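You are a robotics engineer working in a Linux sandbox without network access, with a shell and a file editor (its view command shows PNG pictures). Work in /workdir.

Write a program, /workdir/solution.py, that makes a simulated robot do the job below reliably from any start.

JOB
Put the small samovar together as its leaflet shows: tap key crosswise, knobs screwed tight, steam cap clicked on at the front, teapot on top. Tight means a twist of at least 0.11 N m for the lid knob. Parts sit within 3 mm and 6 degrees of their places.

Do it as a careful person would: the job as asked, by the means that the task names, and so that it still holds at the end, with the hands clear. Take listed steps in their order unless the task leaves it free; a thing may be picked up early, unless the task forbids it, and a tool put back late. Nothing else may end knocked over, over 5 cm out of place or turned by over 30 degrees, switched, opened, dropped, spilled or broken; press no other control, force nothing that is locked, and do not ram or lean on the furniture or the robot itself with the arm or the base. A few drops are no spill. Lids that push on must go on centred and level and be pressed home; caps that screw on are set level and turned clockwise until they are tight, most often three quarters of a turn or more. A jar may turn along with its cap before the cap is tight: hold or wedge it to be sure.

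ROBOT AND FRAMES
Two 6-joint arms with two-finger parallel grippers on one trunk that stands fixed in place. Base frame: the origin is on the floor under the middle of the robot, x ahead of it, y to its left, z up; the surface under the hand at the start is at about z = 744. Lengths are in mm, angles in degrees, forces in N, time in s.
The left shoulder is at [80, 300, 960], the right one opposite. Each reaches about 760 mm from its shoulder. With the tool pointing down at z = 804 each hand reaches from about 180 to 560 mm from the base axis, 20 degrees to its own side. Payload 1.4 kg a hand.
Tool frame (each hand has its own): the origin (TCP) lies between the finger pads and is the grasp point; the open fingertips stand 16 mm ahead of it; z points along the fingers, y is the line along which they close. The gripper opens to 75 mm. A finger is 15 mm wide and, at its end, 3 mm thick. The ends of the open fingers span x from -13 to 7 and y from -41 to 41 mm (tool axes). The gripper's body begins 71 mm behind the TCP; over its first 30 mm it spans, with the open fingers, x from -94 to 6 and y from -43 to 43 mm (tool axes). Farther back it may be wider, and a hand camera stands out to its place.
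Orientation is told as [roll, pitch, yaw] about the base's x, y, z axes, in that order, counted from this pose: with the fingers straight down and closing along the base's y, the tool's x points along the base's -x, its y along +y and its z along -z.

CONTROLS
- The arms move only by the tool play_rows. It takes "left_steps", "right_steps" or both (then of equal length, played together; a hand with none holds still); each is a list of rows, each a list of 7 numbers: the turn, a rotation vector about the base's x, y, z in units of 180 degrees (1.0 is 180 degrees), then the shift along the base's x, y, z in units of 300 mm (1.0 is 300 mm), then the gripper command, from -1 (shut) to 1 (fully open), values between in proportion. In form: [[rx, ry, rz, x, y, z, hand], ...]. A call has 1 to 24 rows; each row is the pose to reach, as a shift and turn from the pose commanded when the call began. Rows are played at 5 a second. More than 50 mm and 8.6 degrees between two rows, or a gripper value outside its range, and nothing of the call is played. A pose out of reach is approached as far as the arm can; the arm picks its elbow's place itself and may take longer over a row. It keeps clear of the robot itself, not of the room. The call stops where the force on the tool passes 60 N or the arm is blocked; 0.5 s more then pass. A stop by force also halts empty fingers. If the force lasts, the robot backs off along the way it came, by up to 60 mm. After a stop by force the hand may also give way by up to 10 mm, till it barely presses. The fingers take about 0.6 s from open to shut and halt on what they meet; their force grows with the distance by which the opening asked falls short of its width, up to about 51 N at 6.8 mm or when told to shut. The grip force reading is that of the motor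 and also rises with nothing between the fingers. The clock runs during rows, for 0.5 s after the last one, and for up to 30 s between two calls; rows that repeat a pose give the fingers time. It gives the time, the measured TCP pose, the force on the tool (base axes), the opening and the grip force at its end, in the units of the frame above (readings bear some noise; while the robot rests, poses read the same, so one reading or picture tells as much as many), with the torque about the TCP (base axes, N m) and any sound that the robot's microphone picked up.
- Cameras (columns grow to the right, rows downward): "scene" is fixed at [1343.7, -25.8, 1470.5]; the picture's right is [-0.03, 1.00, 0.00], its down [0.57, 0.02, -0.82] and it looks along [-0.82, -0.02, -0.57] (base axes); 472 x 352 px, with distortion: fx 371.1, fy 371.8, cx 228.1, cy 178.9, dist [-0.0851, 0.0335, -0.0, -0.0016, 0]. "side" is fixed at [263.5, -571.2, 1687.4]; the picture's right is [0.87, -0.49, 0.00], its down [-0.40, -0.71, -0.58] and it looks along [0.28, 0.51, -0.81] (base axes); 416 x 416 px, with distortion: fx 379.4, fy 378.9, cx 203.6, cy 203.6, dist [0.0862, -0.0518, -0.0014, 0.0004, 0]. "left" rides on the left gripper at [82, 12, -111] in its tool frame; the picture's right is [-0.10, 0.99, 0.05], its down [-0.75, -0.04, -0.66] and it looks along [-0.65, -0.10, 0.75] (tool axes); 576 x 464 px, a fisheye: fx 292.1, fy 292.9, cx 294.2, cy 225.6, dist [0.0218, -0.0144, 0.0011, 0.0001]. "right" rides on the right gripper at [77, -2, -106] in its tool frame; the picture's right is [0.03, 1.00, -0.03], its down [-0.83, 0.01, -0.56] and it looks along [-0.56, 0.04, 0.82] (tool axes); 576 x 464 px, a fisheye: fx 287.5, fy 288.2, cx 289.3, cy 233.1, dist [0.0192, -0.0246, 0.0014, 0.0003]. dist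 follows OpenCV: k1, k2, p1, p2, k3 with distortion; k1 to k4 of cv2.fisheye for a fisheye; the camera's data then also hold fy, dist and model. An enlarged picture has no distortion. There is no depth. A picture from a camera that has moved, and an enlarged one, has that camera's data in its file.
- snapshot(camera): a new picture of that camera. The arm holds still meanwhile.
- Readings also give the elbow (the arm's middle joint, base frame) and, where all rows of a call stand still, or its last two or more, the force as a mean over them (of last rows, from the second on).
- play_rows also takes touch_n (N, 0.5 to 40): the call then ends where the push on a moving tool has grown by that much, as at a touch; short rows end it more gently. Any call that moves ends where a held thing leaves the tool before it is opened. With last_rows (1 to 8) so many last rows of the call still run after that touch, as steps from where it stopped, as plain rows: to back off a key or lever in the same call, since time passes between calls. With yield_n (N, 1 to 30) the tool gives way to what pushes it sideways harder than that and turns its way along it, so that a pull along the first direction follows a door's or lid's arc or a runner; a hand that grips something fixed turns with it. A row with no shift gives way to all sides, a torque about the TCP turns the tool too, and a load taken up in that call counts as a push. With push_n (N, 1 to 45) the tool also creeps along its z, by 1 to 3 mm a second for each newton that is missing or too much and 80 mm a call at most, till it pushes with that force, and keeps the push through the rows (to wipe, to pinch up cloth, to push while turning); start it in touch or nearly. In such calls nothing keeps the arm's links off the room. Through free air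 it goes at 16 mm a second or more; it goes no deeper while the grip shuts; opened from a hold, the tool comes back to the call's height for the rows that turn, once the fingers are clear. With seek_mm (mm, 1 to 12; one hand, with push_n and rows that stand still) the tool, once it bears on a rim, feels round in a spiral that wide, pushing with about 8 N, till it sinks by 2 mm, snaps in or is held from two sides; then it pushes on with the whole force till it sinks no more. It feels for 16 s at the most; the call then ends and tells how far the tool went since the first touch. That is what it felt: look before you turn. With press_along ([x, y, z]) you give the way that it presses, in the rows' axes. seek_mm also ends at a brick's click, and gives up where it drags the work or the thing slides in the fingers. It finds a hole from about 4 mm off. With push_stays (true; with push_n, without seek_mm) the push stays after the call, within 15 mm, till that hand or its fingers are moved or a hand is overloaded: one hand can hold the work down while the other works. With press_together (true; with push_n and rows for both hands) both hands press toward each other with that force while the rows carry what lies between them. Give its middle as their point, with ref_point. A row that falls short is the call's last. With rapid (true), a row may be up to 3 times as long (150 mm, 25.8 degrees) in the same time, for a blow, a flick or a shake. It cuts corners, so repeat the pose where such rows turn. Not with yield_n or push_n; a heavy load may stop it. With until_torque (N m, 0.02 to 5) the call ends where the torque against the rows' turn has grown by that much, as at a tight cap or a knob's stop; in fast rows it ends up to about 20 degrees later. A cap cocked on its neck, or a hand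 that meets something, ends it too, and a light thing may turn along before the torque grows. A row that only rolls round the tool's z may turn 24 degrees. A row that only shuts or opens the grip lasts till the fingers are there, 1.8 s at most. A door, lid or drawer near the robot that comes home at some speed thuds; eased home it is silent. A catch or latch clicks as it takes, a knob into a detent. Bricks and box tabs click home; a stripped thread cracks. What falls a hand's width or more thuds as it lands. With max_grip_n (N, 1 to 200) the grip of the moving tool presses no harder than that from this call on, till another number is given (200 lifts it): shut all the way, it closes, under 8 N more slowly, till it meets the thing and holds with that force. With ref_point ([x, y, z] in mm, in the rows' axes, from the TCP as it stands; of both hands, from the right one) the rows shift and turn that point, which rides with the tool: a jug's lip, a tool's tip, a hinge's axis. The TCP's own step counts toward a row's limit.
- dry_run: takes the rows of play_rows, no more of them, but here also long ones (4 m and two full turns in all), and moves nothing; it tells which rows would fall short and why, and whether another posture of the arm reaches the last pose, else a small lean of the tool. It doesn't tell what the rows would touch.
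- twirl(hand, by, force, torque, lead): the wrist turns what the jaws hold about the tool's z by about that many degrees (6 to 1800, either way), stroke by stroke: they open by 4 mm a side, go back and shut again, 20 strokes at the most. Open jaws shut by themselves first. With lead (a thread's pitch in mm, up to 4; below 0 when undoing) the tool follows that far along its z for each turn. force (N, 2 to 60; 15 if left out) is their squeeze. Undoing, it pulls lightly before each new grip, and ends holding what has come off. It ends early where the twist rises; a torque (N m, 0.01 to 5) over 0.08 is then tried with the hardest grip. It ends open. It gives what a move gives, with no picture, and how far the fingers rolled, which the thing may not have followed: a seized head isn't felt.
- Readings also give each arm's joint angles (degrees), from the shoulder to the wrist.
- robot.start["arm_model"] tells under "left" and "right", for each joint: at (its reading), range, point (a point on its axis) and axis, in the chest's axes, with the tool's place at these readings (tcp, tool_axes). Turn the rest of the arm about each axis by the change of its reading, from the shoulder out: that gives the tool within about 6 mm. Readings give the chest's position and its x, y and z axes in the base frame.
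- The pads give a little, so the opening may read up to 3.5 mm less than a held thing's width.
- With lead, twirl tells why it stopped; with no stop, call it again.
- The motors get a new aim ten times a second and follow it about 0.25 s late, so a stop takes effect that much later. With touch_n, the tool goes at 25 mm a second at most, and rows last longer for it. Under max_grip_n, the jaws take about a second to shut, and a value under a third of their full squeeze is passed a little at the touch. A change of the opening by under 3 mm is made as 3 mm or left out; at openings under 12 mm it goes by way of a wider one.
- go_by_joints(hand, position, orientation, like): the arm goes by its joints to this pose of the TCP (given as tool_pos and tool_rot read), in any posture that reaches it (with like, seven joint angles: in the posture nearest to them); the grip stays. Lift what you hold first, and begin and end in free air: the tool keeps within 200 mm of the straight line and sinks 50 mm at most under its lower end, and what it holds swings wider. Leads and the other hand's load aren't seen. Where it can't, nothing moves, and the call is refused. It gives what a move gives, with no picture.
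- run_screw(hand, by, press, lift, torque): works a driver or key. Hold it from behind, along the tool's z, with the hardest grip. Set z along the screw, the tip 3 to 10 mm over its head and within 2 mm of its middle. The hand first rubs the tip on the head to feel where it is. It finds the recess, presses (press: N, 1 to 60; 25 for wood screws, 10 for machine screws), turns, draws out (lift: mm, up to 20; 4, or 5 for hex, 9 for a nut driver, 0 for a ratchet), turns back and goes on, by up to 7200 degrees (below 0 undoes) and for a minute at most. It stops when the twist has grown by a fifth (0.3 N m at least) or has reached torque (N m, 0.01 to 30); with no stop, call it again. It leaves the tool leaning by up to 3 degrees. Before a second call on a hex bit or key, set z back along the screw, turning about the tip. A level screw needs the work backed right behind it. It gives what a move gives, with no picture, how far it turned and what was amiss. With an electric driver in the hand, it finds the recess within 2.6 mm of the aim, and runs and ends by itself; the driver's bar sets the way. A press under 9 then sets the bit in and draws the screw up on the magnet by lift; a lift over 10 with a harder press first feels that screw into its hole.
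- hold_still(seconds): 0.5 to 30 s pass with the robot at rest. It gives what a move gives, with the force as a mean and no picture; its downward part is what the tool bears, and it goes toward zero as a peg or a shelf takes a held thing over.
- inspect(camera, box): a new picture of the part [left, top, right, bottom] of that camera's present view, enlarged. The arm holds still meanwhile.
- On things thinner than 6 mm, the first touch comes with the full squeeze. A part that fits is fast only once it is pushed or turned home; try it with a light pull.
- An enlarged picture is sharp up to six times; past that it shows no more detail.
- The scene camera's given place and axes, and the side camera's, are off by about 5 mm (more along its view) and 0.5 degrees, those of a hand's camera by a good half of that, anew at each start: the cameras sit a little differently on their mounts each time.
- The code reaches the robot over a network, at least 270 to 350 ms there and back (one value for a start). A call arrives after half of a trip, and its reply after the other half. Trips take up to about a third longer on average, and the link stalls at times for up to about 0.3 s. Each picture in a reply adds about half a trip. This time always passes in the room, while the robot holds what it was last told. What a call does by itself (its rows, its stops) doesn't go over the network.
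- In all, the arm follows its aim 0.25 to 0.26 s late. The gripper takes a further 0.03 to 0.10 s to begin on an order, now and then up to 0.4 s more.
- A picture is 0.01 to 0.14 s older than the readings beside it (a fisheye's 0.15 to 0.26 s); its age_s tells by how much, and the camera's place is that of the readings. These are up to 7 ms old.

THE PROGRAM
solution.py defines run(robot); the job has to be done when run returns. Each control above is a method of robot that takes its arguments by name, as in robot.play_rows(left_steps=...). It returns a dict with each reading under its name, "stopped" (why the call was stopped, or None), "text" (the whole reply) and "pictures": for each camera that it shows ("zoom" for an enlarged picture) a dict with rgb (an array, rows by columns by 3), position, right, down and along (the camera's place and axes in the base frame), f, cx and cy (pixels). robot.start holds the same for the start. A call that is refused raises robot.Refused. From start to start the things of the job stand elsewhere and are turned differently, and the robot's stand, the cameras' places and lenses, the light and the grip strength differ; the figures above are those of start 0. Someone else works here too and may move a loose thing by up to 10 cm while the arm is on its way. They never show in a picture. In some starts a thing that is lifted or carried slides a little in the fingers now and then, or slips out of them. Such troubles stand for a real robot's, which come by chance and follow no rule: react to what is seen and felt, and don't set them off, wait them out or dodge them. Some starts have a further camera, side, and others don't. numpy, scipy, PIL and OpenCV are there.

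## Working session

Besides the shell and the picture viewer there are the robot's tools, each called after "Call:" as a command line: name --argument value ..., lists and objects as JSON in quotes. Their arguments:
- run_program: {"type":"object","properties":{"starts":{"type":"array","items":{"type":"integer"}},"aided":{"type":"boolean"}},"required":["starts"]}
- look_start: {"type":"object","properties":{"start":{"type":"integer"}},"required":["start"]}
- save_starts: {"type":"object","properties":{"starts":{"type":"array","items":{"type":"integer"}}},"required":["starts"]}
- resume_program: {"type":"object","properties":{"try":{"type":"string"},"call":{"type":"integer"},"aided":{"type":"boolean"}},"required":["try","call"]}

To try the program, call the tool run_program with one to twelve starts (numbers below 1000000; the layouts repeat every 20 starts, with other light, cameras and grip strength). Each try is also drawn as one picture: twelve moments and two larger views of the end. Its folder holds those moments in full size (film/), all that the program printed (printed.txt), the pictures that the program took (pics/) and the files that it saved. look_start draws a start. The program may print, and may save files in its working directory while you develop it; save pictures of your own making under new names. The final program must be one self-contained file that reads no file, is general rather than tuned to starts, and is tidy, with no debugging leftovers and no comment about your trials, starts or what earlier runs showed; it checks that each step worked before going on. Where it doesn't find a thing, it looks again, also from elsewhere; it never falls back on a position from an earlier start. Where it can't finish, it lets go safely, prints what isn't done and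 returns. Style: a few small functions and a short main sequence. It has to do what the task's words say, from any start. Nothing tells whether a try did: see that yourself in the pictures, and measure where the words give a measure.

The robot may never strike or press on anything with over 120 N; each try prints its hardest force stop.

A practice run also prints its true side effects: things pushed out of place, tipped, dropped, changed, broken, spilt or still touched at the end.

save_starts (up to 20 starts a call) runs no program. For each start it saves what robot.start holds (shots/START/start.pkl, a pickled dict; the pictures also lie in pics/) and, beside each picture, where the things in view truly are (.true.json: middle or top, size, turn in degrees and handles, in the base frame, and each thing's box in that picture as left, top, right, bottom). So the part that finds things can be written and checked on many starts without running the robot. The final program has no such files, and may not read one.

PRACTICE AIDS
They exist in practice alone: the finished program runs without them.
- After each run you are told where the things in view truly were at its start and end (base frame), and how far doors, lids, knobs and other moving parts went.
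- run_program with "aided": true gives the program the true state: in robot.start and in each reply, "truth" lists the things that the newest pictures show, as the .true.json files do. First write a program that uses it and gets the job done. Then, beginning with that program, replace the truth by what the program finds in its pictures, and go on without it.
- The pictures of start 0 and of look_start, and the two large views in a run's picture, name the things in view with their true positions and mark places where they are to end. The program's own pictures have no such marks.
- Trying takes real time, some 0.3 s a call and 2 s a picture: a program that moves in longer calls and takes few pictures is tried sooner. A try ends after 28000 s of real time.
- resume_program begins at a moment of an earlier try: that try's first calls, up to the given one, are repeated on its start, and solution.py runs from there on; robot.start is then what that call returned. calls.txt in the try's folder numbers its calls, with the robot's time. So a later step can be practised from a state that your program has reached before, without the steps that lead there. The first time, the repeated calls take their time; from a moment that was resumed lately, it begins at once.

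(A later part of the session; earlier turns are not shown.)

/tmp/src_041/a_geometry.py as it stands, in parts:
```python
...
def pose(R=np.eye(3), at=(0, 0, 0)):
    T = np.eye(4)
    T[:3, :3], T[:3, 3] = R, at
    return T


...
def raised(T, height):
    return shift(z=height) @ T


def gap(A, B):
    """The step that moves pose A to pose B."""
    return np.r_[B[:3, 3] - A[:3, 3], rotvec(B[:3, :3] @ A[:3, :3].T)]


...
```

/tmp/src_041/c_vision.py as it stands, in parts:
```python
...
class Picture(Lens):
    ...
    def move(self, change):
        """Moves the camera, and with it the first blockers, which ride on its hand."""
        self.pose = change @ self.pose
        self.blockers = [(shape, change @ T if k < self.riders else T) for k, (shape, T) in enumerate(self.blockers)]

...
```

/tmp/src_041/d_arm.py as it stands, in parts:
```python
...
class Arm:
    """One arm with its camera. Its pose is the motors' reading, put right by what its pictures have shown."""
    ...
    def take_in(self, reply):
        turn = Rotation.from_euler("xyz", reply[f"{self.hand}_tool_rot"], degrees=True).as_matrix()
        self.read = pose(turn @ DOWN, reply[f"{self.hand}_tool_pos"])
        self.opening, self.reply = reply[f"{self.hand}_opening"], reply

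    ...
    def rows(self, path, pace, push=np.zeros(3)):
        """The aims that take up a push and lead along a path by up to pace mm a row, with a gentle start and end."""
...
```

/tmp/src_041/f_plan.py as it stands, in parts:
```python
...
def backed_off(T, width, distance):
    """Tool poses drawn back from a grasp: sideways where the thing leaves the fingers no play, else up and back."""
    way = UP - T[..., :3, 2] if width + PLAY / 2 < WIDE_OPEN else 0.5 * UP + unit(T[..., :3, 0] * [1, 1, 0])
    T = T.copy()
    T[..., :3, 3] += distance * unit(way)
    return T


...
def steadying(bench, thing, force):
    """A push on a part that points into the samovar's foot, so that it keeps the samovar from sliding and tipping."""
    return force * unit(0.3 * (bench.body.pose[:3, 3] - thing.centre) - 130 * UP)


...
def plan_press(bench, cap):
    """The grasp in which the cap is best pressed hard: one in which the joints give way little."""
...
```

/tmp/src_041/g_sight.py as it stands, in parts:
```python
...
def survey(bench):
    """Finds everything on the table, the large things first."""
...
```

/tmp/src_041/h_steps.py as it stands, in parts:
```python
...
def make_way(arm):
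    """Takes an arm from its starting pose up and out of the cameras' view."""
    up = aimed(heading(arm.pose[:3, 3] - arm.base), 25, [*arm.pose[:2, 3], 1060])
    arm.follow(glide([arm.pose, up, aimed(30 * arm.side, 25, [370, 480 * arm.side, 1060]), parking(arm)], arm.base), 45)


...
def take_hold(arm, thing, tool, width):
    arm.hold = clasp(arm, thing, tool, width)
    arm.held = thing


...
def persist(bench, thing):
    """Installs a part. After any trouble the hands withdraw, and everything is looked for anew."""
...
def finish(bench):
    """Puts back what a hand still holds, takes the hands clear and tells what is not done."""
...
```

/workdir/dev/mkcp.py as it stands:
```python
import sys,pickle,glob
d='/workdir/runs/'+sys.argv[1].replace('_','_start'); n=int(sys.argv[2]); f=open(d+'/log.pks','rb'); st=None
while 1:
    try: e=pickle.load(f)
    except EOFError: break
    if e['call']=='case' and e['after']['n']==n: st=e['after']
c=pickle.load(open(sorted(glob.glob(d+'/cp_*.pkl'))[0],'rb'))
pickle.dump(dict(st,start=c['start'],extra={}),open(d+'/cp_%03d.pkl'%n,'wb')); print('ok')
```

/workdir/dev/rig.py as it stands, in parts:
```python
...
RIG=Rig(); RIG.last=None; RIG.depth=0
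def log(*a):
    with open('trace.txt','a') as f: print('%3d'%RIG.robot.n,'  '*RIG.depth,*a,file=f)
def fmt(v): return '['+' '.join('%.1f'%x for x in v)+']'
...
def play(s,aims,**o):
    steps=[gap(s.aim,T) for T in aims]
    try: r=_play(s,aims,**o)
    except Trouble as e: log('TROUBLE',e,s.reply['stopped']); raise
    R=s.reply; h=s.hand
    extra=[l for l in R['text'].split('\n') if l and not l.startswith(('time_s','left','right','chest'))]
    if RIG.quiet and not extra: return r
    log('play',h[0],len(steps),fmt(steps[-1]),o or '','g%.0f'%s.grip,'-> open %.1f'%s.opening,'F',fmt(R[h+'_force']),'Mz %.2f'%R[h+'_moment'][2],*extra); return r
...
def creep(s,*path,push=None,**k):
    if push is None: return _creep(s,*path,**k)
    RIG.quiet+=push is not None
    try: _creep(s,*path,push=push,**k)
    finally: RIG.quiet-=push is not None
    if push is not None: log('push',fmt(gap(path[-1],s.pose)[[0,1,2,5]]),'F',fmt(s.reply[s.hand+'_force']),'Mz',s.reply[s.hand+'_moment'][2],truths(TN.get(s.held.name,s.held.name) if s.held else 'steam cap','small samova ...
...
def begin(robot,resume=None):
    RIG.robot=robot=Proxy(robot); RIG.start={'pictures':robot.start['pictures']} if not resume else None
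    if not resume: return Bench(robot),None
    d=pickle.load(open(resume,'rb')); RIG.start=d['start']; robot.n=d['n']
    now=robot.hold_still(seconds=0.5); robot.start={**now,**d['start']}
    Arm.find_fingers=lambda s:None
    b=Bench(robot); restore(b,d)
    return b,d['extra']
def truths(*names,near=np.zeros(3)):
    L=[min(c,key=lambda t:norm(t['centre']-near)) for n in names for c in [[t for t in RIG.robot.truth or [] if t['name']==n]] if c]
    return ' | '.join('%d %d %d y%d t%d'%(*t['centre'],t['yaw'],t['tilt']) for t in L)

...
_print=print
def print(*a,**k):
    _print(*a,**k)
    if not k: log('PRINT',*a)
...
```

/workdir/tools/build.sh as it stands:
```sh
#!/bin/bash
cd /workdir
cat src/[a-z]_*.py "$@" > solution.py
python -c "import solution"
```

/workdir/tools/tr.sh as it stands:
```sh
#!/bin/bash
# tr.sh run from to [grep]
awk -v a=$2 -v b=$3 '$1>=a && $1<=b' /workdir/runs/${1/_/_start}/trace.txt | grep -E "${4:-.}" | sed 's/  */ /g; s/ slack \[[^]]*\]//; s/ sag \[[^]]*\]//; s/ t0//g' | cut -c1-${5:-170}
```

View /workdir/runs/041_start101/film.png

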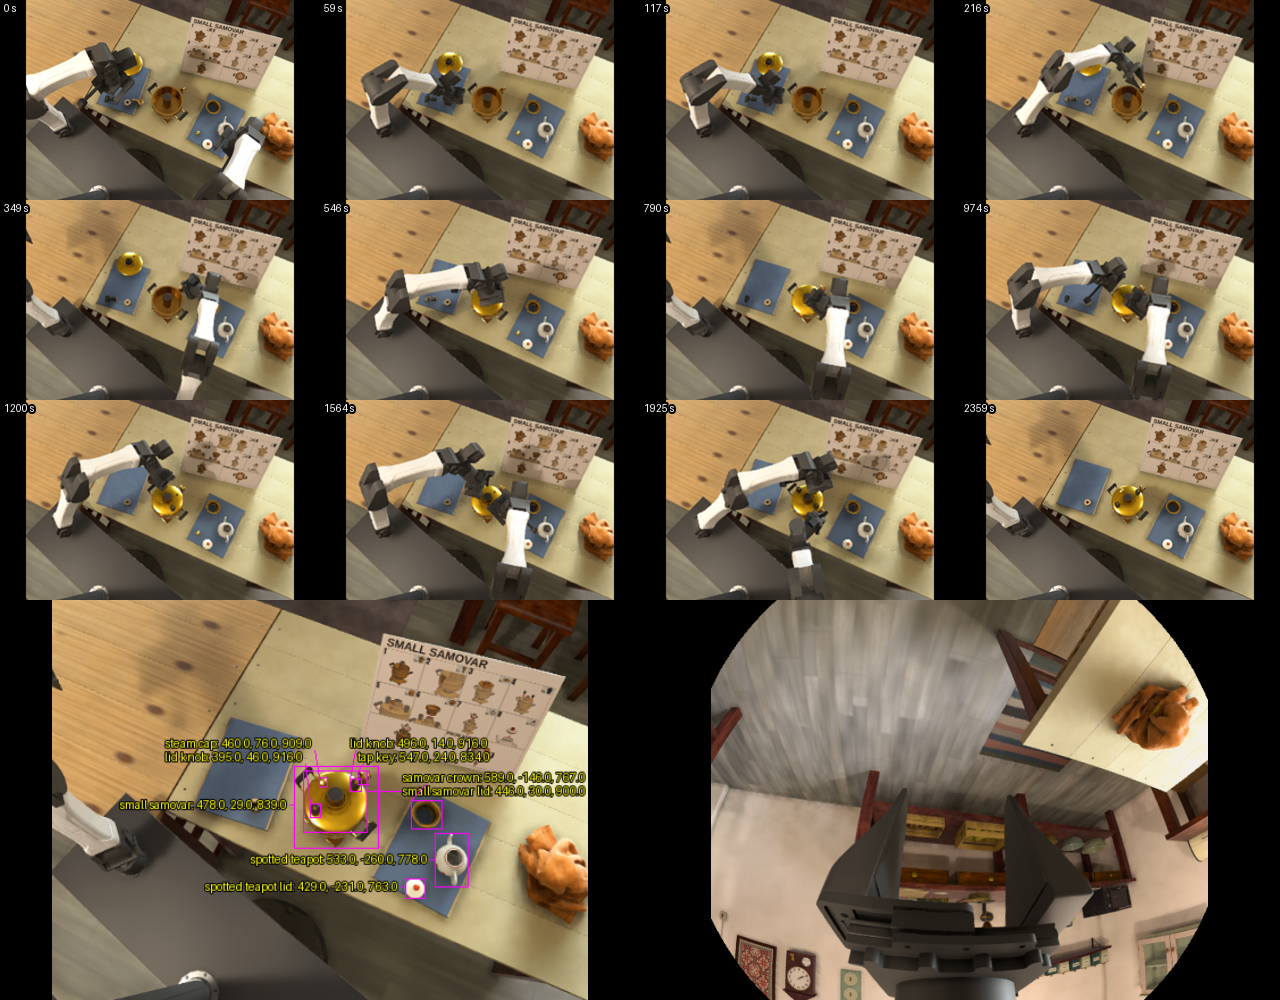

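```bash
cd /workdir; cat > dev/r5.py <<'EOF'
_rows=Arm.play
def play2(s,aims,**o):
    try: _rows(s,aims,**o)
    finally:
        if RIG.pressing and s.grip==0 and not s.claim:
            if RIG.p0 is None: RIG.p0=s.pose
            log('PRESS want',fmt(s.push),'F',fmt(s.reply[s.hand+'_force']),'M',fmt(100*np.array(s.reply[s.hand+'_moment'])),'dev',fmt(gap(RIG.p0,s.pose)),'aim',fmt(gap(s.read,s.aim)),truths('steam cap','small samovar lid','small samovar'),'J',fmt(s.reply[s.hand+'_joint angles']),s.sounds[-1:])
Arm.play=play2; RIG.pressing=False
_press=press_home
def press_home(b,c):
    RIG.pressing,RIG.p0=True,None
    try: return _press(b,c)
    finally: RIG.pressing=False
def run(robot):
    b,_=begin(robot); RIG.patience=1
    try:
        for a in b.arms: make_way(a)
        survey(b)
        persist(b,b.lid)
        for k in (*b.knobs,b.key): k.pose,k.seated=k.goal,True
        for t in b.parts[4:LAST]: persist(b,t)
    except (Trouble,robot.Refused) as e: print('Giving up',e)
    except Exception: log(traceback.format_exc()); raise
    finish(b)
LAST=6
EOF
tools/build.sh dev/rig.py dev/r5.py; for f in runs/03[378]*/trace.txt; do echo $(echo $f | cut -c6-16) $(grep plan_press $f | tail -1 | awk '{print $5,$7,$11}') $(grep -B1 -m1 "heard: snap" $f | grep -o "F \[[^]]*\]" ) $(grep -c "heard: pop" $f); done
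```

```text
033_start61 0
033_start62 right 20 F [-7.9 -1.0 34.9] F [-5.1 1.9 37.8] 0
033_start64 right 15 0
033_start71 right 25 F [-1.7 1.2 31.7] F [-0.5 1.6 37.1] 0
033_start74 right 15 F [-3.2 0.4 29.8] F [-3.5 -0.4 32.8] 0
033_start80 0
033_start85 right 20 F [4.7 2.1 13.2] F [0.3 1.4 14.3] 0
033_start87 left 20 F [1.5 -1.4 5.8] F [0.1 -0.3 8.5] 0
033_start88 right 15 F [-0.3 0.9 29.8] F [-1.9 0.0 31.6] 0
033_start89 0
033_start92 right 20 F [0.4 -0.1 16.8] F [-3.4 0.1 17.0] 0
033_start93 left 20 F [-6.5 3.5 45.7] F [-4.7 1.0 50.0] 1
037_start61 left 20 7.5 F [-5.6 3.7 12.7] F [2.5 -1.2 18.1] 0
037_start64 0
037_start65 right 15 3.0 F [-4.3 -2.0 9.2] F [0.2 0.3 13.5] 0
037_start67 right 15 2.1 F [-4.3 -3.2 9.9] F [-2.0 -3.0 14.3] 0
037_start68 right 15 2.5 F [-0.2 0.2 23.4] F [-1.8 -0.4 25.3] 0
037_start72 right 15 1.8 F [-1.2 -1.1 35.3] F [-4.3 -0.1 38.0] 0
037_start73 left 35 7.0 F [-1.0 0.8 28.6] F [-0.4 -0.8 31.0] 0
037_start75 0
037_start80 left 35 8.7 0
037_start88 right 15 2.1 F [-0.9 -1.1 29.9] F [-1.7 -1.2 30.9] 0
037_start89 0
037_start92 right 15 1.6 F [-0.1 0.0 17.4] F [-1.0 -0.1 19.3] 0
038_start64 right 15 5.2 F [-3.5 -1.0 17.8] F [-0.7 0.6 21.8] 0
```

Call:
run_program --starts '[100,101,110]' --aided true

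```text
start 100: the program ran to its end; ended at 566 s after 229 calls; force stops 0; side effects: none; picture: runs/042_start100/film.png
truly, at the start (base frame, mm): small samovar middle [527.0, -11.0, 843.0], turned -101.0 degrees; tap key middle [468.0, 226.0, 781.0], turned -64.0 degrees; small samovar lid middle [633.0, 226.0, 769.0], turned 46.0 degrees; samovar crown middle [596.0, -220.0, 772.0], turned 166.0 degrees; spotted teapot middle [445.0, -308.0, 783.0], turned 128.0 degrees; spotted teapot lid middle [536.0, -271.0, 768.0], turned 12.0 degrees; lid knob middle [537.0, 381.0, 764.0], turned 166.0 degrees; lid knob middle [503.0, 326.0, 764.0], turned 84.0 degrees; steam cap middle [367.0, -210.0, 762.0], turned 10.0 degrees; teapot board middle [466.0, -268.0, 750.0], turned -94.0 degrees; samovar lid board middle [570.0, 275.0, 759.0], turned -109.0 degrees; orange t-shirt middle [518.0, -563.0, 775.0], its own corners (two of the hem, then the upper outer ends) [[512.0, -642.0, 745.0], [514.0, -569.0, 745.0], [623.0, -529.0, 745.0], [434.0, -606.0, 745.0]], the middle of its top edge [553.0, -483.0, 749.0], 21% lying open
truly, at the end (base frame, mm): small samovar middle [524.0, -9.0, 843.0], turned -101.0 degrees; tap key middle [468.0, 226.0, 781.0], turned -64.0 degrees; small samovar lid middle [555.0, -17.0, 905.0], turned -100.0 degrees; samovar crown middle [645.0, -239.0, 763.0], turned 154.0 degrees; spotted teapot middle [439.0, -315.0, 783.0], turned 130.0 degrees; spotted teapot lid middle [532.0, -272.0, 768.0], turned 12.0 degrees; lid knob middle [536.0, 379.0, 764.0], turned -105.0 degrees; lid knob middle [500.0, 326.0, 764.0], turned 175.0 degrees; steam cap middle [508.0, -8.0, 912.0], turned 22.0 degrees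; orange t-shirt middle [518.0, -563.0, 775.0], its own corners (two of the hem, then the upper outer ends) [[512.0, -642.0, 745.0], [514.0, -569.0, 745.0], [623.0, -529.0, 745.0], [434.0, -606.0, 745.0]], the middle of its top edge [553.0, -483.0, 749.0], 21% lying open
steam cap: the right arm has stopped short: stopped in row 7 (right hand): the arm was blocked; the commanded pose is now the measured one
crown: the fingers have met something
crown: the fingers have met something
crown: enough
Giving up enough
Not done: tap key, lid knob 1, lid knob 2, crown, teapot, teapot lid

start 101: the program ran to its end; ended at 477 s after 190 calls; force stops 0; side effects: none; picture: runs/042_start101/film.png
truly, at the start (base frame, mm): small samovar middle [479.0, 29.0, 839.0], turned 84.0 degrees; tap key middle [385.0, 172.0, 756.0], turned 29.0 degrees; small samovar lid middle [517.0, 345.0, 764.0], turned 98.0 degrees; samovar crown middle [589.0, -146.0, 767.0], turned -173.0 degrees; spotted teapot middle [533.0, -260.0, 778.0], turned -140.0 degrees; spotted teapot lid middle [429.0, -231.0, 763.0], turned 178.0 degrees; lid knob middle [295.0, 301.0, 759.0], turned 114.0 degrees; lid knob middle [315.0, 277.0, 759.0], turned 37.0 degrees; steam cap middle [443.0, -164.0, 757.0], turned -134.0 degrees; teapot board middle [539.0, -211.0, 745.0], turned -80.0 degrees; samovar lid board middle [405.0, 286.0, 754.0], turned -69.0 degrees; orange t-shirt middle [674.0, -487.0, 771.0], its own corners (two of the hem, then the upper outer ends) [[698.0, -563.0, 740.0], [672.0, -495.0, 740.0], [758.0, -415.0, 740.0], [613.0, -559.0, 740.0]], the middle of its top edge [675.0, -401.0, 744.0], 21% lying open
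truly, at the end (base frame, mm): small samovar middle [478.0, 28.0, 839.0], turned 85.0 degrees; tap key middle [385.0, 172.0, 756.0], turned 29.0 degrees; small samovar lid middle [446.0, 31.0, 900.0], turned 85.0 degrees; samovar crown middle [589.0, -146.0, 767.0], turned -173.0 degrees; spotted teapot middle [533.0, -260.0, 778.0], turned -140.0 degrees; spotted teapot lid middle [429.0, -231.0, 763.0], turned 178.0 degrees; lid knob middle [295.0, 301.0, 759.0], turned 114.0 degrees; lid knob middle [315.0, 277.0, 759.0], turned 37.0 degrees; steam cap middle [493.0, 27.0, 909.0], turned -64.0 degrees
steam cap: the left arm has stopped short: stopped in row 6 (left hand): the arm was blocked; the commanded pose is now the measured one
steam cap: it is not to be seen from close by
steam cap: enough
Giving up enough
Not done: tap key, lid knob 1, lid knob 2, steam cap, crown, teapot, teapot lid

start 110: the program ran to its end; ended at 603 s after 228 calls; force stops 0; side effects: none; picture: runs/042_start110/film.png
truly, at the start (base frame, mm): small samovar middle [492.0, 29.0, 837.0], turned -108.0 degrees; tap key middle [383.0, 254.0, 776.0], turned 68.0 degrees; small samovar lid middle [579.0, 259.0, 763.0], turned 62.0 degrees; samovar crown middle [498.0, -242.0, 766.0], turned 140.0 degrees; spotted teapot middle [408.0, -214.0, 777.0], turned 96.0 degrees; spotted teapot lid middle [361.0, -340.0, 762.0], turned 100.0 degrees; lid knob middle [362.0, 374.0, 758.0], turned 28.0 degrees; lid knob middle [366.0, 298.0, 758.0], turned 4.0 degrees; steam cap middle [314.0, -214.0, 756.0], turned -171.0 degrees; teapot board middle [429.0, -254.0, 744.0], turned -80.0 degrees; orange t-shirt middle [506.0, -504.0, 770.0], its own corners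 (two of the hem, then the upper outer ends) [[509.0, -584.0, 739.0], [502.0, -511.0, 739.0], [606.0, -458.0, 739.0], [428.0, -557.0, 739.0]], the middle of its top edge [531.0, -421.0, 743.0], 21% lying open; samovar lid board middle [478.0, 287.0, 753.0], turned -90.0 degrees; samovar leaflet middle [757.0, -105.0, 871.0], turned -92.0 degrees
truly, at the end (base frame, mm): small samovar middle [492.0, 31.0, 837.0], turned -110.0 degrees; tap key middle [383.0, 254.0, 776.0], turned 68.0 degrees; small samovar lid middle [523.0, 20.0, 899.0], turned -110.0 degrees; samovar crown middle [523.0, 20.0, 934.0], turned 140.0 degrees; spotted teapot middle [408.0, -214.0, 777.0], turned 96.0 degrees; spotted teapot lid middle [361.0, -340.0, 762.0], turned 100.0 degrees; lid knob middle [364.0, 372.0, 758.0], turned -53.0 degrees; lid knob middle [367.0, 296.0, 758.0], turned -79.0 degrees; steam cap middle [478.0, 37.0, 907.0], turned -144.0 degrees; orange t-shirt middle [506.0, -504.0, 770.0], its own corners (two of the hem, then the upper outer ends) [[509.0, -584.0, 739.0], [502.0, -511.0, 739.0], [606.0, -458.0, 739.0], [428.0, -557.0, 739.0]], the middle of its top edge [531.0, -421.0, 743.0], 21% lying open
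Not done: tap key, lid knob 1, lid knob 2, teapot, teapot lid
```

```bash
cd /workdir; for s in 100 101 110; do tools/tr.sh 042_$s 0 900 'plan_press|plan_hold|PRESS|PRINT|MISFIT steam' 230 | sed 's/PRESS //; s/\.[0-9]\b//g; s/ M \[[^]]*\]//; s/ J \[[^]]*\]//' | grep -v "crown\|enough" | awk '!/want/ || NR%2==0 || /snap/ || /want \[0/' | head -22; echo; done
```

```text
128 plan_hold samovar left lean 45 w 14 cost 13 
139 want [0 0 0] F [7 -3 -0] dev [0 0 0 0 0 0] aim [0 1 0 -0 -0 0] 508 -8 913 y23 | 555 -16 905 y-99 | 524 -10 843 y-101 []
139 plan_press steam cap right lean 40 w 18 cost 10 
142 MISFIT steam cap [-0 -2 1 0] true 508 -8 913 y23 / 555 -16 905 y-99 / 524 -10 843 y-101
148 want [0 0 0] F [-1 0 0] dev [-61 -96 35 -3 4 84] aim [0 0 0 0 -0 0] 508 -8 913 y22 | 556 -16 905 y-99 | 524 -10 843 y-101 []
149 want [0 -0 -4] F [7 3 5] dev [-60 -98 35 -3 4 84] aim [-8 -7 -21 -2 3 -0] 509 -8 913 y22 | 556 -16 905 y-99 | 524 -10 843 y-101 J [26 39 0 70 40 62 -37
150 want [0 -0 -8] F [1 1 8] dev [-60 -98 33 -3 4 84] aim [-17 -17 -40 -5 6 -1] 509 -8 913 y22 | 556 -16 905 y-99 | 524 -10 843 y-101 J [26 39 0 69 40 62 -37
151 want [0 -0 -12] F [-5 -2 10] dev [-60 -99 31 -3 4 84] aim [-27 -26 -58 -8 9 -1] 509 -8 913 y23 | 556 -16 905 y-99 | 524 -10 843 y-101 J [26 39 0 70 40 62 -
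153 want [1 -0 -19] F [2 2 19] dev [-62 -100 28 -3 5 84] aim [-47 -46 -90 -13 14 -2] 509 -8 913 y22 | 556 -16 905 y-99 | 524 -10 843 y-101 J [26 39 0 69 40 62 
155 want [2 -0 -27] F [-3 -1 23] dev [-64 -102 20 -3 6 84] aim [-71 -68 -112 -19 19 -2] 509 -8 913 y22 | 556 -16 905 y-99 | 524 -10 843 y-101 J [26 40 0 70 41 
157 want [2 -0 -35] F [-0 1 32] dev [-64 -102 18 -3 7 84] aim [-97 -91 -133 -25 25 -2] 509 -9 913 y22 t1 | 556 -16 905 y-99 | 524 -10 843 y-101 J [26 40 0 70 40.
158 want [0 0 0] F [-1 -0 0] dev [-60 -94 33 -2 3 85] aim [0 0 0 0 0 0] 509 -6 913 y21 | 557 -14 905 y-101 | 524 -9 843 y-101 ['sn
158 PRINT steam cap: the right arm has stopped short: stopped in row 7 (right hand): the arm was blocked; the commanded pose is now the measured one
181 MISFIT steam cap [-0 -0 0 0] true 508 -8 912 y22 / 555 -17 905 y-100 / 524 -9 843 y-101

120 plan_hold samovar right lean 75 w 49 cost 11 
130 want [0 0 0] F [-0 0 1] dev [0 0 0 0 0 0] aim [0 0 0 0 -0 0] 493 27 909 y-65 | 445 30 900 y86 | 478 28 839 y85 []
130 plan_press steam cap left lean 20 w 18 cost 8 
134 MISFIT steam cap [-0 -0 2 0] true 493 27 909 y-65 / 445 30 900 y86 / 478 28 839 y85
140 want [0 0 0] F [0 -0 -0] dev [53 106 43 -26 60 -112] aim [0 0 0 0 -0 0] 493 28 909 y-65 t1 | 446 31 900 y86 | 478 28 839 y85 []
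141 want [-0 0 -4] F [-1 1 3] dev [53 107 42 -26 60 -112] aim [-8 5 -17 1 2 0] 493 28 909 y-65 t1 | 446 31 900 y86 | 478 28 839 y85 []
143 want [-0 0 -12] F [-0 1 11] dev [51 106 40 -26 60 -112] aim [-27 17 -48 5 8 0] 493 28 909 y-65 t1 | 445 31 900 y86 | 478 28 839 y85 J [32 45 0 54 57 88 -7
145 want [-1 0 -19] F [-3 2 16] dev [48 106 38 -26 61 -112] aim [-46 30 -74 9 14 0] 493 28 909 y-65 | 445 31 900 y86 | 478 28 839 y85 J [33 45 0 54 58 88 -7
147 want [-2 0 -27] F [-0 0 24] dev [46 106 33 -27 62 -112] aim [-68 44 -94 13 20 0] 493 28 909 y-65 | 445 31 900 y86 | 478 28 839 y85 J [33 46 0 54 58 87 -7
149 want [-2 0 -35] F [2 -0 28] dev [45 105 24 -28 63 -111] aim [-91 58 -106 16 25 0] 493 28 909 y-64 t1 | 445 31 900 y86 | 478 28 839 y85 J [33 47 0 55 57 87
151 want [-3 0 -43] F [1 -0 36] dev [44 105 22 -28 63 -111] aim [-115 73 -121 20 31 0] 493 28 909 y-64 t1 | 445 31 900 y86 | 478 28 839 y85 J [33 47 0 55 57 87.
152 want [0 0 0] F [-0 0 1] dev [54 103 38 -26 59 -112] aim [0 0 0 0 0 0] 495 26 909 y-64 t1 | 447 31 900 y85 | 478 28 839 y85 []
152 PRINT steam cap: the left arm has stopped short: stopped in row 6 (left hand): the arm was blocked; the commanded pose is now the measured one
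172 plan_hold samovar right lean 75 w 14 cost 11 
178 PRINT steam cap: it is not to be seen from close by

146 plan_hold samovar left lean 75 w 14 cost 10 
155 want [0 0 0] F [1 -1 0] dev [0 0 0 0 0 0] aim [0 -1 1 -0 -0 -0] 477 37 908 y-144 | 522 20 899 y-110 | 493 31 837 y-110 []
155 plan_press steam cap right lean 35 w 18 cost 8 
163 MISFIT steam cap [-1 -0 2 0] true 477 37 908 y-144 / 522 20 899 y-110 / 493 31 837 y-110
169 want [0 0 0] F [0 -0 0] dev [-74 -80 43 4 39 22] aim [-0 -0 -1 -0 0 -0] 477 37 908 y-144 | 522 20 899 y-110 | 493 31 837 y-110
170 want [0 -0 -4] F [-1 -2 3] dev [-74 -81 41 5 39 22] aim [-9 -7 -20 -2 3 0] 477 37 908 y-144 | 522 20 899 y-110 | 493 31 837 y-110
171 want [0 -0 -8] F [2 2 9] dev [-74 -81 41 4 39 22] aim [-19 -15 -39 -4 6 0] 478 37 908 y-144 | 522 20 899 y-110 | 493 31 837 y-110 J [42 41 0 64 45 109 34
172 want [0 -0 -12] F [-0 0 13] dev [-75 -81 40 4 39 22] aim [-30 -24 -57 -7 10 0] 478 37 907 y-144 | 522 20 899 y-110 | 493 31 837 y-110 J [42 42 0 64 45 109
174 want [0 -0 -12] F [-0 1 12] dev [-75 -81 39 4 40 22] aim [-29 -24 -56 -6 9 0] 477 37 906 y-144 | 522 20 899 y-110 | 492 31 837 y-110 J [42 42 0 64 45 109
175 want [0 -0 -8] F [-3 -4 5] dev [-75 -81 39 4 39 22] aim [-19 -15 -38 -4 6 0] 477 37 906 y-144 | 522 20 899 y-110 | 492 31 837 y-110 J [42 42 0 64 45 109 3
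176 want [0 -0 -4] F [5 8 5] dev [-74 -81 41 4 39 22] aim [-9 -6 -19 -2 3 0] 477 37 907 y-144 | 523 20 899 y-110 | 493 31 837 y-110
177 want [0 -0 -0] F [-0 -0 0] dev [-74 -81 41 4 39 22] aim [0 0 0 0 -0 -0] 478 37 907 y-144 | 523 20 899 y-110 | 493 31 837 y-110 [
178 want [0 0 0] F [-1 -0 -0] dev [-74 -81 41 4 39 22] aim [-0 0 0 0 0 0] 478 37 907 y-144 | 523 20 899 y-110 | 493 31 837 y-110 ['
183 MISFIT steam cap [-0 -0 0 0] true 478 37 907 y-144 / 523 20 899 y-110 / 493 31 837 y-110
228 PRINT Not done: tap key, lid knob 1, lid knob 2, teapot, teapot lid
```

```bash
cd /workdir; tools/tr.sh 042_101 134 140 'see|max_grip' 120; python dev/mkcp.py 042_101 137; cat > dev/r6.py <<'EOF'
def run(robot):
    b,_=begin(robot,'/workdir/runs/042_start101/cp_137.pkl'); cap=b.cap; move=plan_press(b,cap); arm=move.arm
    def tell(tag): _print(tag,'F',arm.reply['left_force'],fmt(gap(tool,arm.pose)),'t',arm.reply['time_s'],truths('steam cap','small samovar lid'),[l for l in arm.reply['text'].split('\n') if l and not l.startswith(('time_s','left','right','chest'))])
    arm.creep(backed_off(cap.pose @ move.grasp, move.width, 20))
    take_hold(arm,cap,cap.pose@move.grasp,move.width)
    tool=raised(arm.pose,-2)
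    try:
        for force in range(4,37,4): arm.play(arm.rows([tool],4,steadying(b,cap,force)))
        tell(36)
        for force,n in ((40,33),(44,37),(48,41),(52,45)):
            arm.play(arm.rows([tool],4,steadying(b,cap,force)),push_n=n,press_along=[0,0,-1]); tell(force)
            arm.take_in(b.robot.hold_still(seconds=0.5)); tell('  then')
            if b.clicked or arm.load<20: break
    except Trouble as e: tell(e)
EOF
tools/build.sh dev/rig.py dev/r6.py
```

```text
134 see l steam cap 0.74/553 off [13.9 14.4 5.6] err[5.9 10.0 8.7] yaw0 tilt0/0
137 see l steam cap 0.66/600 off [14.3 13.9 6.2] err[5.9 10.0 8.7] yaw0 tilt0/0
140 play l 1 [0.0 0.0 0.0 0.0 0.0 0.0] {'max_grip_n': 200.0} g0 -> open 17.6 F [0.7 -0.5 -0.3] Mz 0.01
ok
```

Call:
resume_program --try "042_start101" --call 137 --aided true

```text
start 101: the program ran to its end; ended at 398 s after 20 calls; force stops 0; side effects: sv lid is still touched; sv vent is still touched; sv urn is still touched; picture: runs/043_start101/film.png
truly, at the start (base frame, mm): small samovar middle [479.0, 29.0, 839.0], turned 84.0 degrees; tap key middle [385.0, 172.0, 756.0], turned 29.0 degrees; small samovar lid middle [517.0, 345.0, 764.0], turned 98.0 degrees; samovar crown middle [589.0, -146.0, 767.0], turned -173.0 degrees; spotted teapot middle [533.0, -260.0, 778.0], turned -140.0 degrees; spotted teapot lid middle [429.0, -231.0, 763.0], turned 178.0 degrees; lid knob middle [295.0, 301.0, 759.0], turned 114.0 degrees; lid knob middle [315.0, 277.0, 759.0], turned 37.0 degrees; steam cap middle [443.0, -164.0, 757.0], turned -134.0 degrees; teapot board middle [539.0, -211.0, 745.0], turned -80.0 degrees; samovar lid board middle [405.0, 286.0, 754.0], turned -69.0 degrees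; orange t-shirt middle [674.0, -487.0, 771.0], its own corners (two of the hem, then the upper outer ends) [[698.0, -563.0, 740.0], [672.0, -495.0, 740.0], [758.0, -415.0, 740.0], [613.0, -559.0, 740.0]], the middle of its top edge [675.0, -401.0, 744.0], 21% lying open
truly, at the end (base frame, mm): small samovar middle [478.0, 28.0, 839.0], turned 85.0 degrees; tap key middle [385.0, 172.0, 756.0], turned 29.0 degrees; small samovar lid middle [447.0, 31.0, 900.0], turned 85.0 degrees; samovar crown middle [589.0, -146.0, 767.0], turned -173.0 degrees; spotted teapot middle [533.0, -260.0, 778.0], turned -140.0 degrees; spotted teapot lid middle [429.0, -231.0, 763.0], turned 178.0 degrees; lid knob middle [295.0, 301.0, 759.0], turned 114.0 degrees; lid knob middle [315.0, 277.0, 759.0], turned 37.0 degrees; steam cap middle [495.0, 26.0, 909.0], turned -64.0 degrees; teapot board middle [539.0, -211.0, 745.0], turned -80.0 degrees; samovar lid board middle [405.0, 286.0, 754.0], turned -69.0 degrees; samovar leaflet middle [832.0, -44.0, 872.0], turned -66.0 degrees
36 F [2.5, -0.1, 26.4] [-8.3 -0.9 -16.0 0.9 2.6 -0.3] t 388.2 493 28 909 y-64 t0 | 445 31 900 y86 t0 []
40 F [6.6, -1.9, 38.8] [-9.0 -1.4 -19.7 0.9 2.8 -0.4] t 390.4 493 28 909 y-64 t1 | 445 31 900 y86 t0 []
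  then F [3.4, -1.6, 36.4] [-8.9 -1.3 -19.5 0.9 2.8 -0.4] t 391.7 493 28 909 y-64 t1 | 445 31 900 y86 t0 []
44 F [-2.6, 1.7, 40.0] [-9.4 -1.6 -21.1 1.0 3.1 -0.4] t 393.8 493 28 909 y-64 t0 | 445 31 900 y86 t0 []
  then F [-2.3, 2.0, 40.1] [-9.3 -1.6 -21.1 1.0 3.1 -0.4] t 395.2 493 28 909 y-64 t0 | 445 31 900 y86 t0 []
the left arm has stopped short: stopped in row 6 (left hand): the arm was blocked; the commanded pose is now the measured one F [-2.4, 1.1, 2.4] [0.4 -3.2 -4.8 -0.4 0.1 0.2] t 397.8 495 26 909 y-64 t1 | 447 31 900 y85 t0 ['stops so far: 1', 'stopped in row 6 (left hand): the arm was blocked; the commanded pose is now the measured one']
```

```bash
cd /workdir; ls; ls src dev tools; wc -l src/*.py; cat tools/build.sh; ls runs 2>/dev/null | tail -30
```

```text
dev
pics
runs
shots
solution.py
src
start0
tools
dev:
__pycache__
b_dev_old.py
bias2.py
bundle.py
cal2.py
cal3.py
calib.py
core.py
cp.py
cpb.py
ed.py
geo.py
lib.py
mkcp.py
models.py
params.json
params_029.json
params_030.json
proxy.py
r1.py
r2.py
r3.py
r4.py
r5.py
r6.py
replay.py
rig.py
t_board.py
t_dark.py
t_find.py
t_hold.py
t_key.py
t_key1.py
t_lying.py
t_plan.py
t_pot.py
t_slack.py
t_stiff.py
t_surv.py
t_survey.py
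t_tmp.py
t_trunk.py
truth.py
vis.py

src:
a_geometry.py
b_models.py
c_vision.py
d_arm.py
e_world.py
f_plan.py
g_sight.py
h_steps.py

tools:
bias.py
build.sh
centring.py
fits.py
knobs.py
matches.py
mon.sh
mont.py
moved.py
offs.py
pp.py
ramp.py
raw.py
slides.py
steps.py
texts.py
tight.py
tight2.py
tr.sh
track.py
wound.py
   272 src/a_geometry.py
    66 src/b_models.py
   292 src/c_vision.py
   230 src/d_arm.py
   205 src/e_world.py
   293 src/f_plan.py
   196 src/g_sight.py
   475 src/h_steps.py
  2029 total
#!/bin/bash
cd /workdir
cat src/[a-z]_*.py "$@" > solution.py
python -c "import solution"
037_start64
037_start65
037_start67
037_start68
037_start72
037_start73
037_start75
037_start80
037_start88
037_start89
037_start92
038_start64
039_start89
040_start75
041_start100
041_start101
041_start102
041_start103
041_start104
041_start105
041_start106
041_start107
041_start108
041_start109
041_start110
041_start111
042_start100
042_start101
042_start110
043_start101
```

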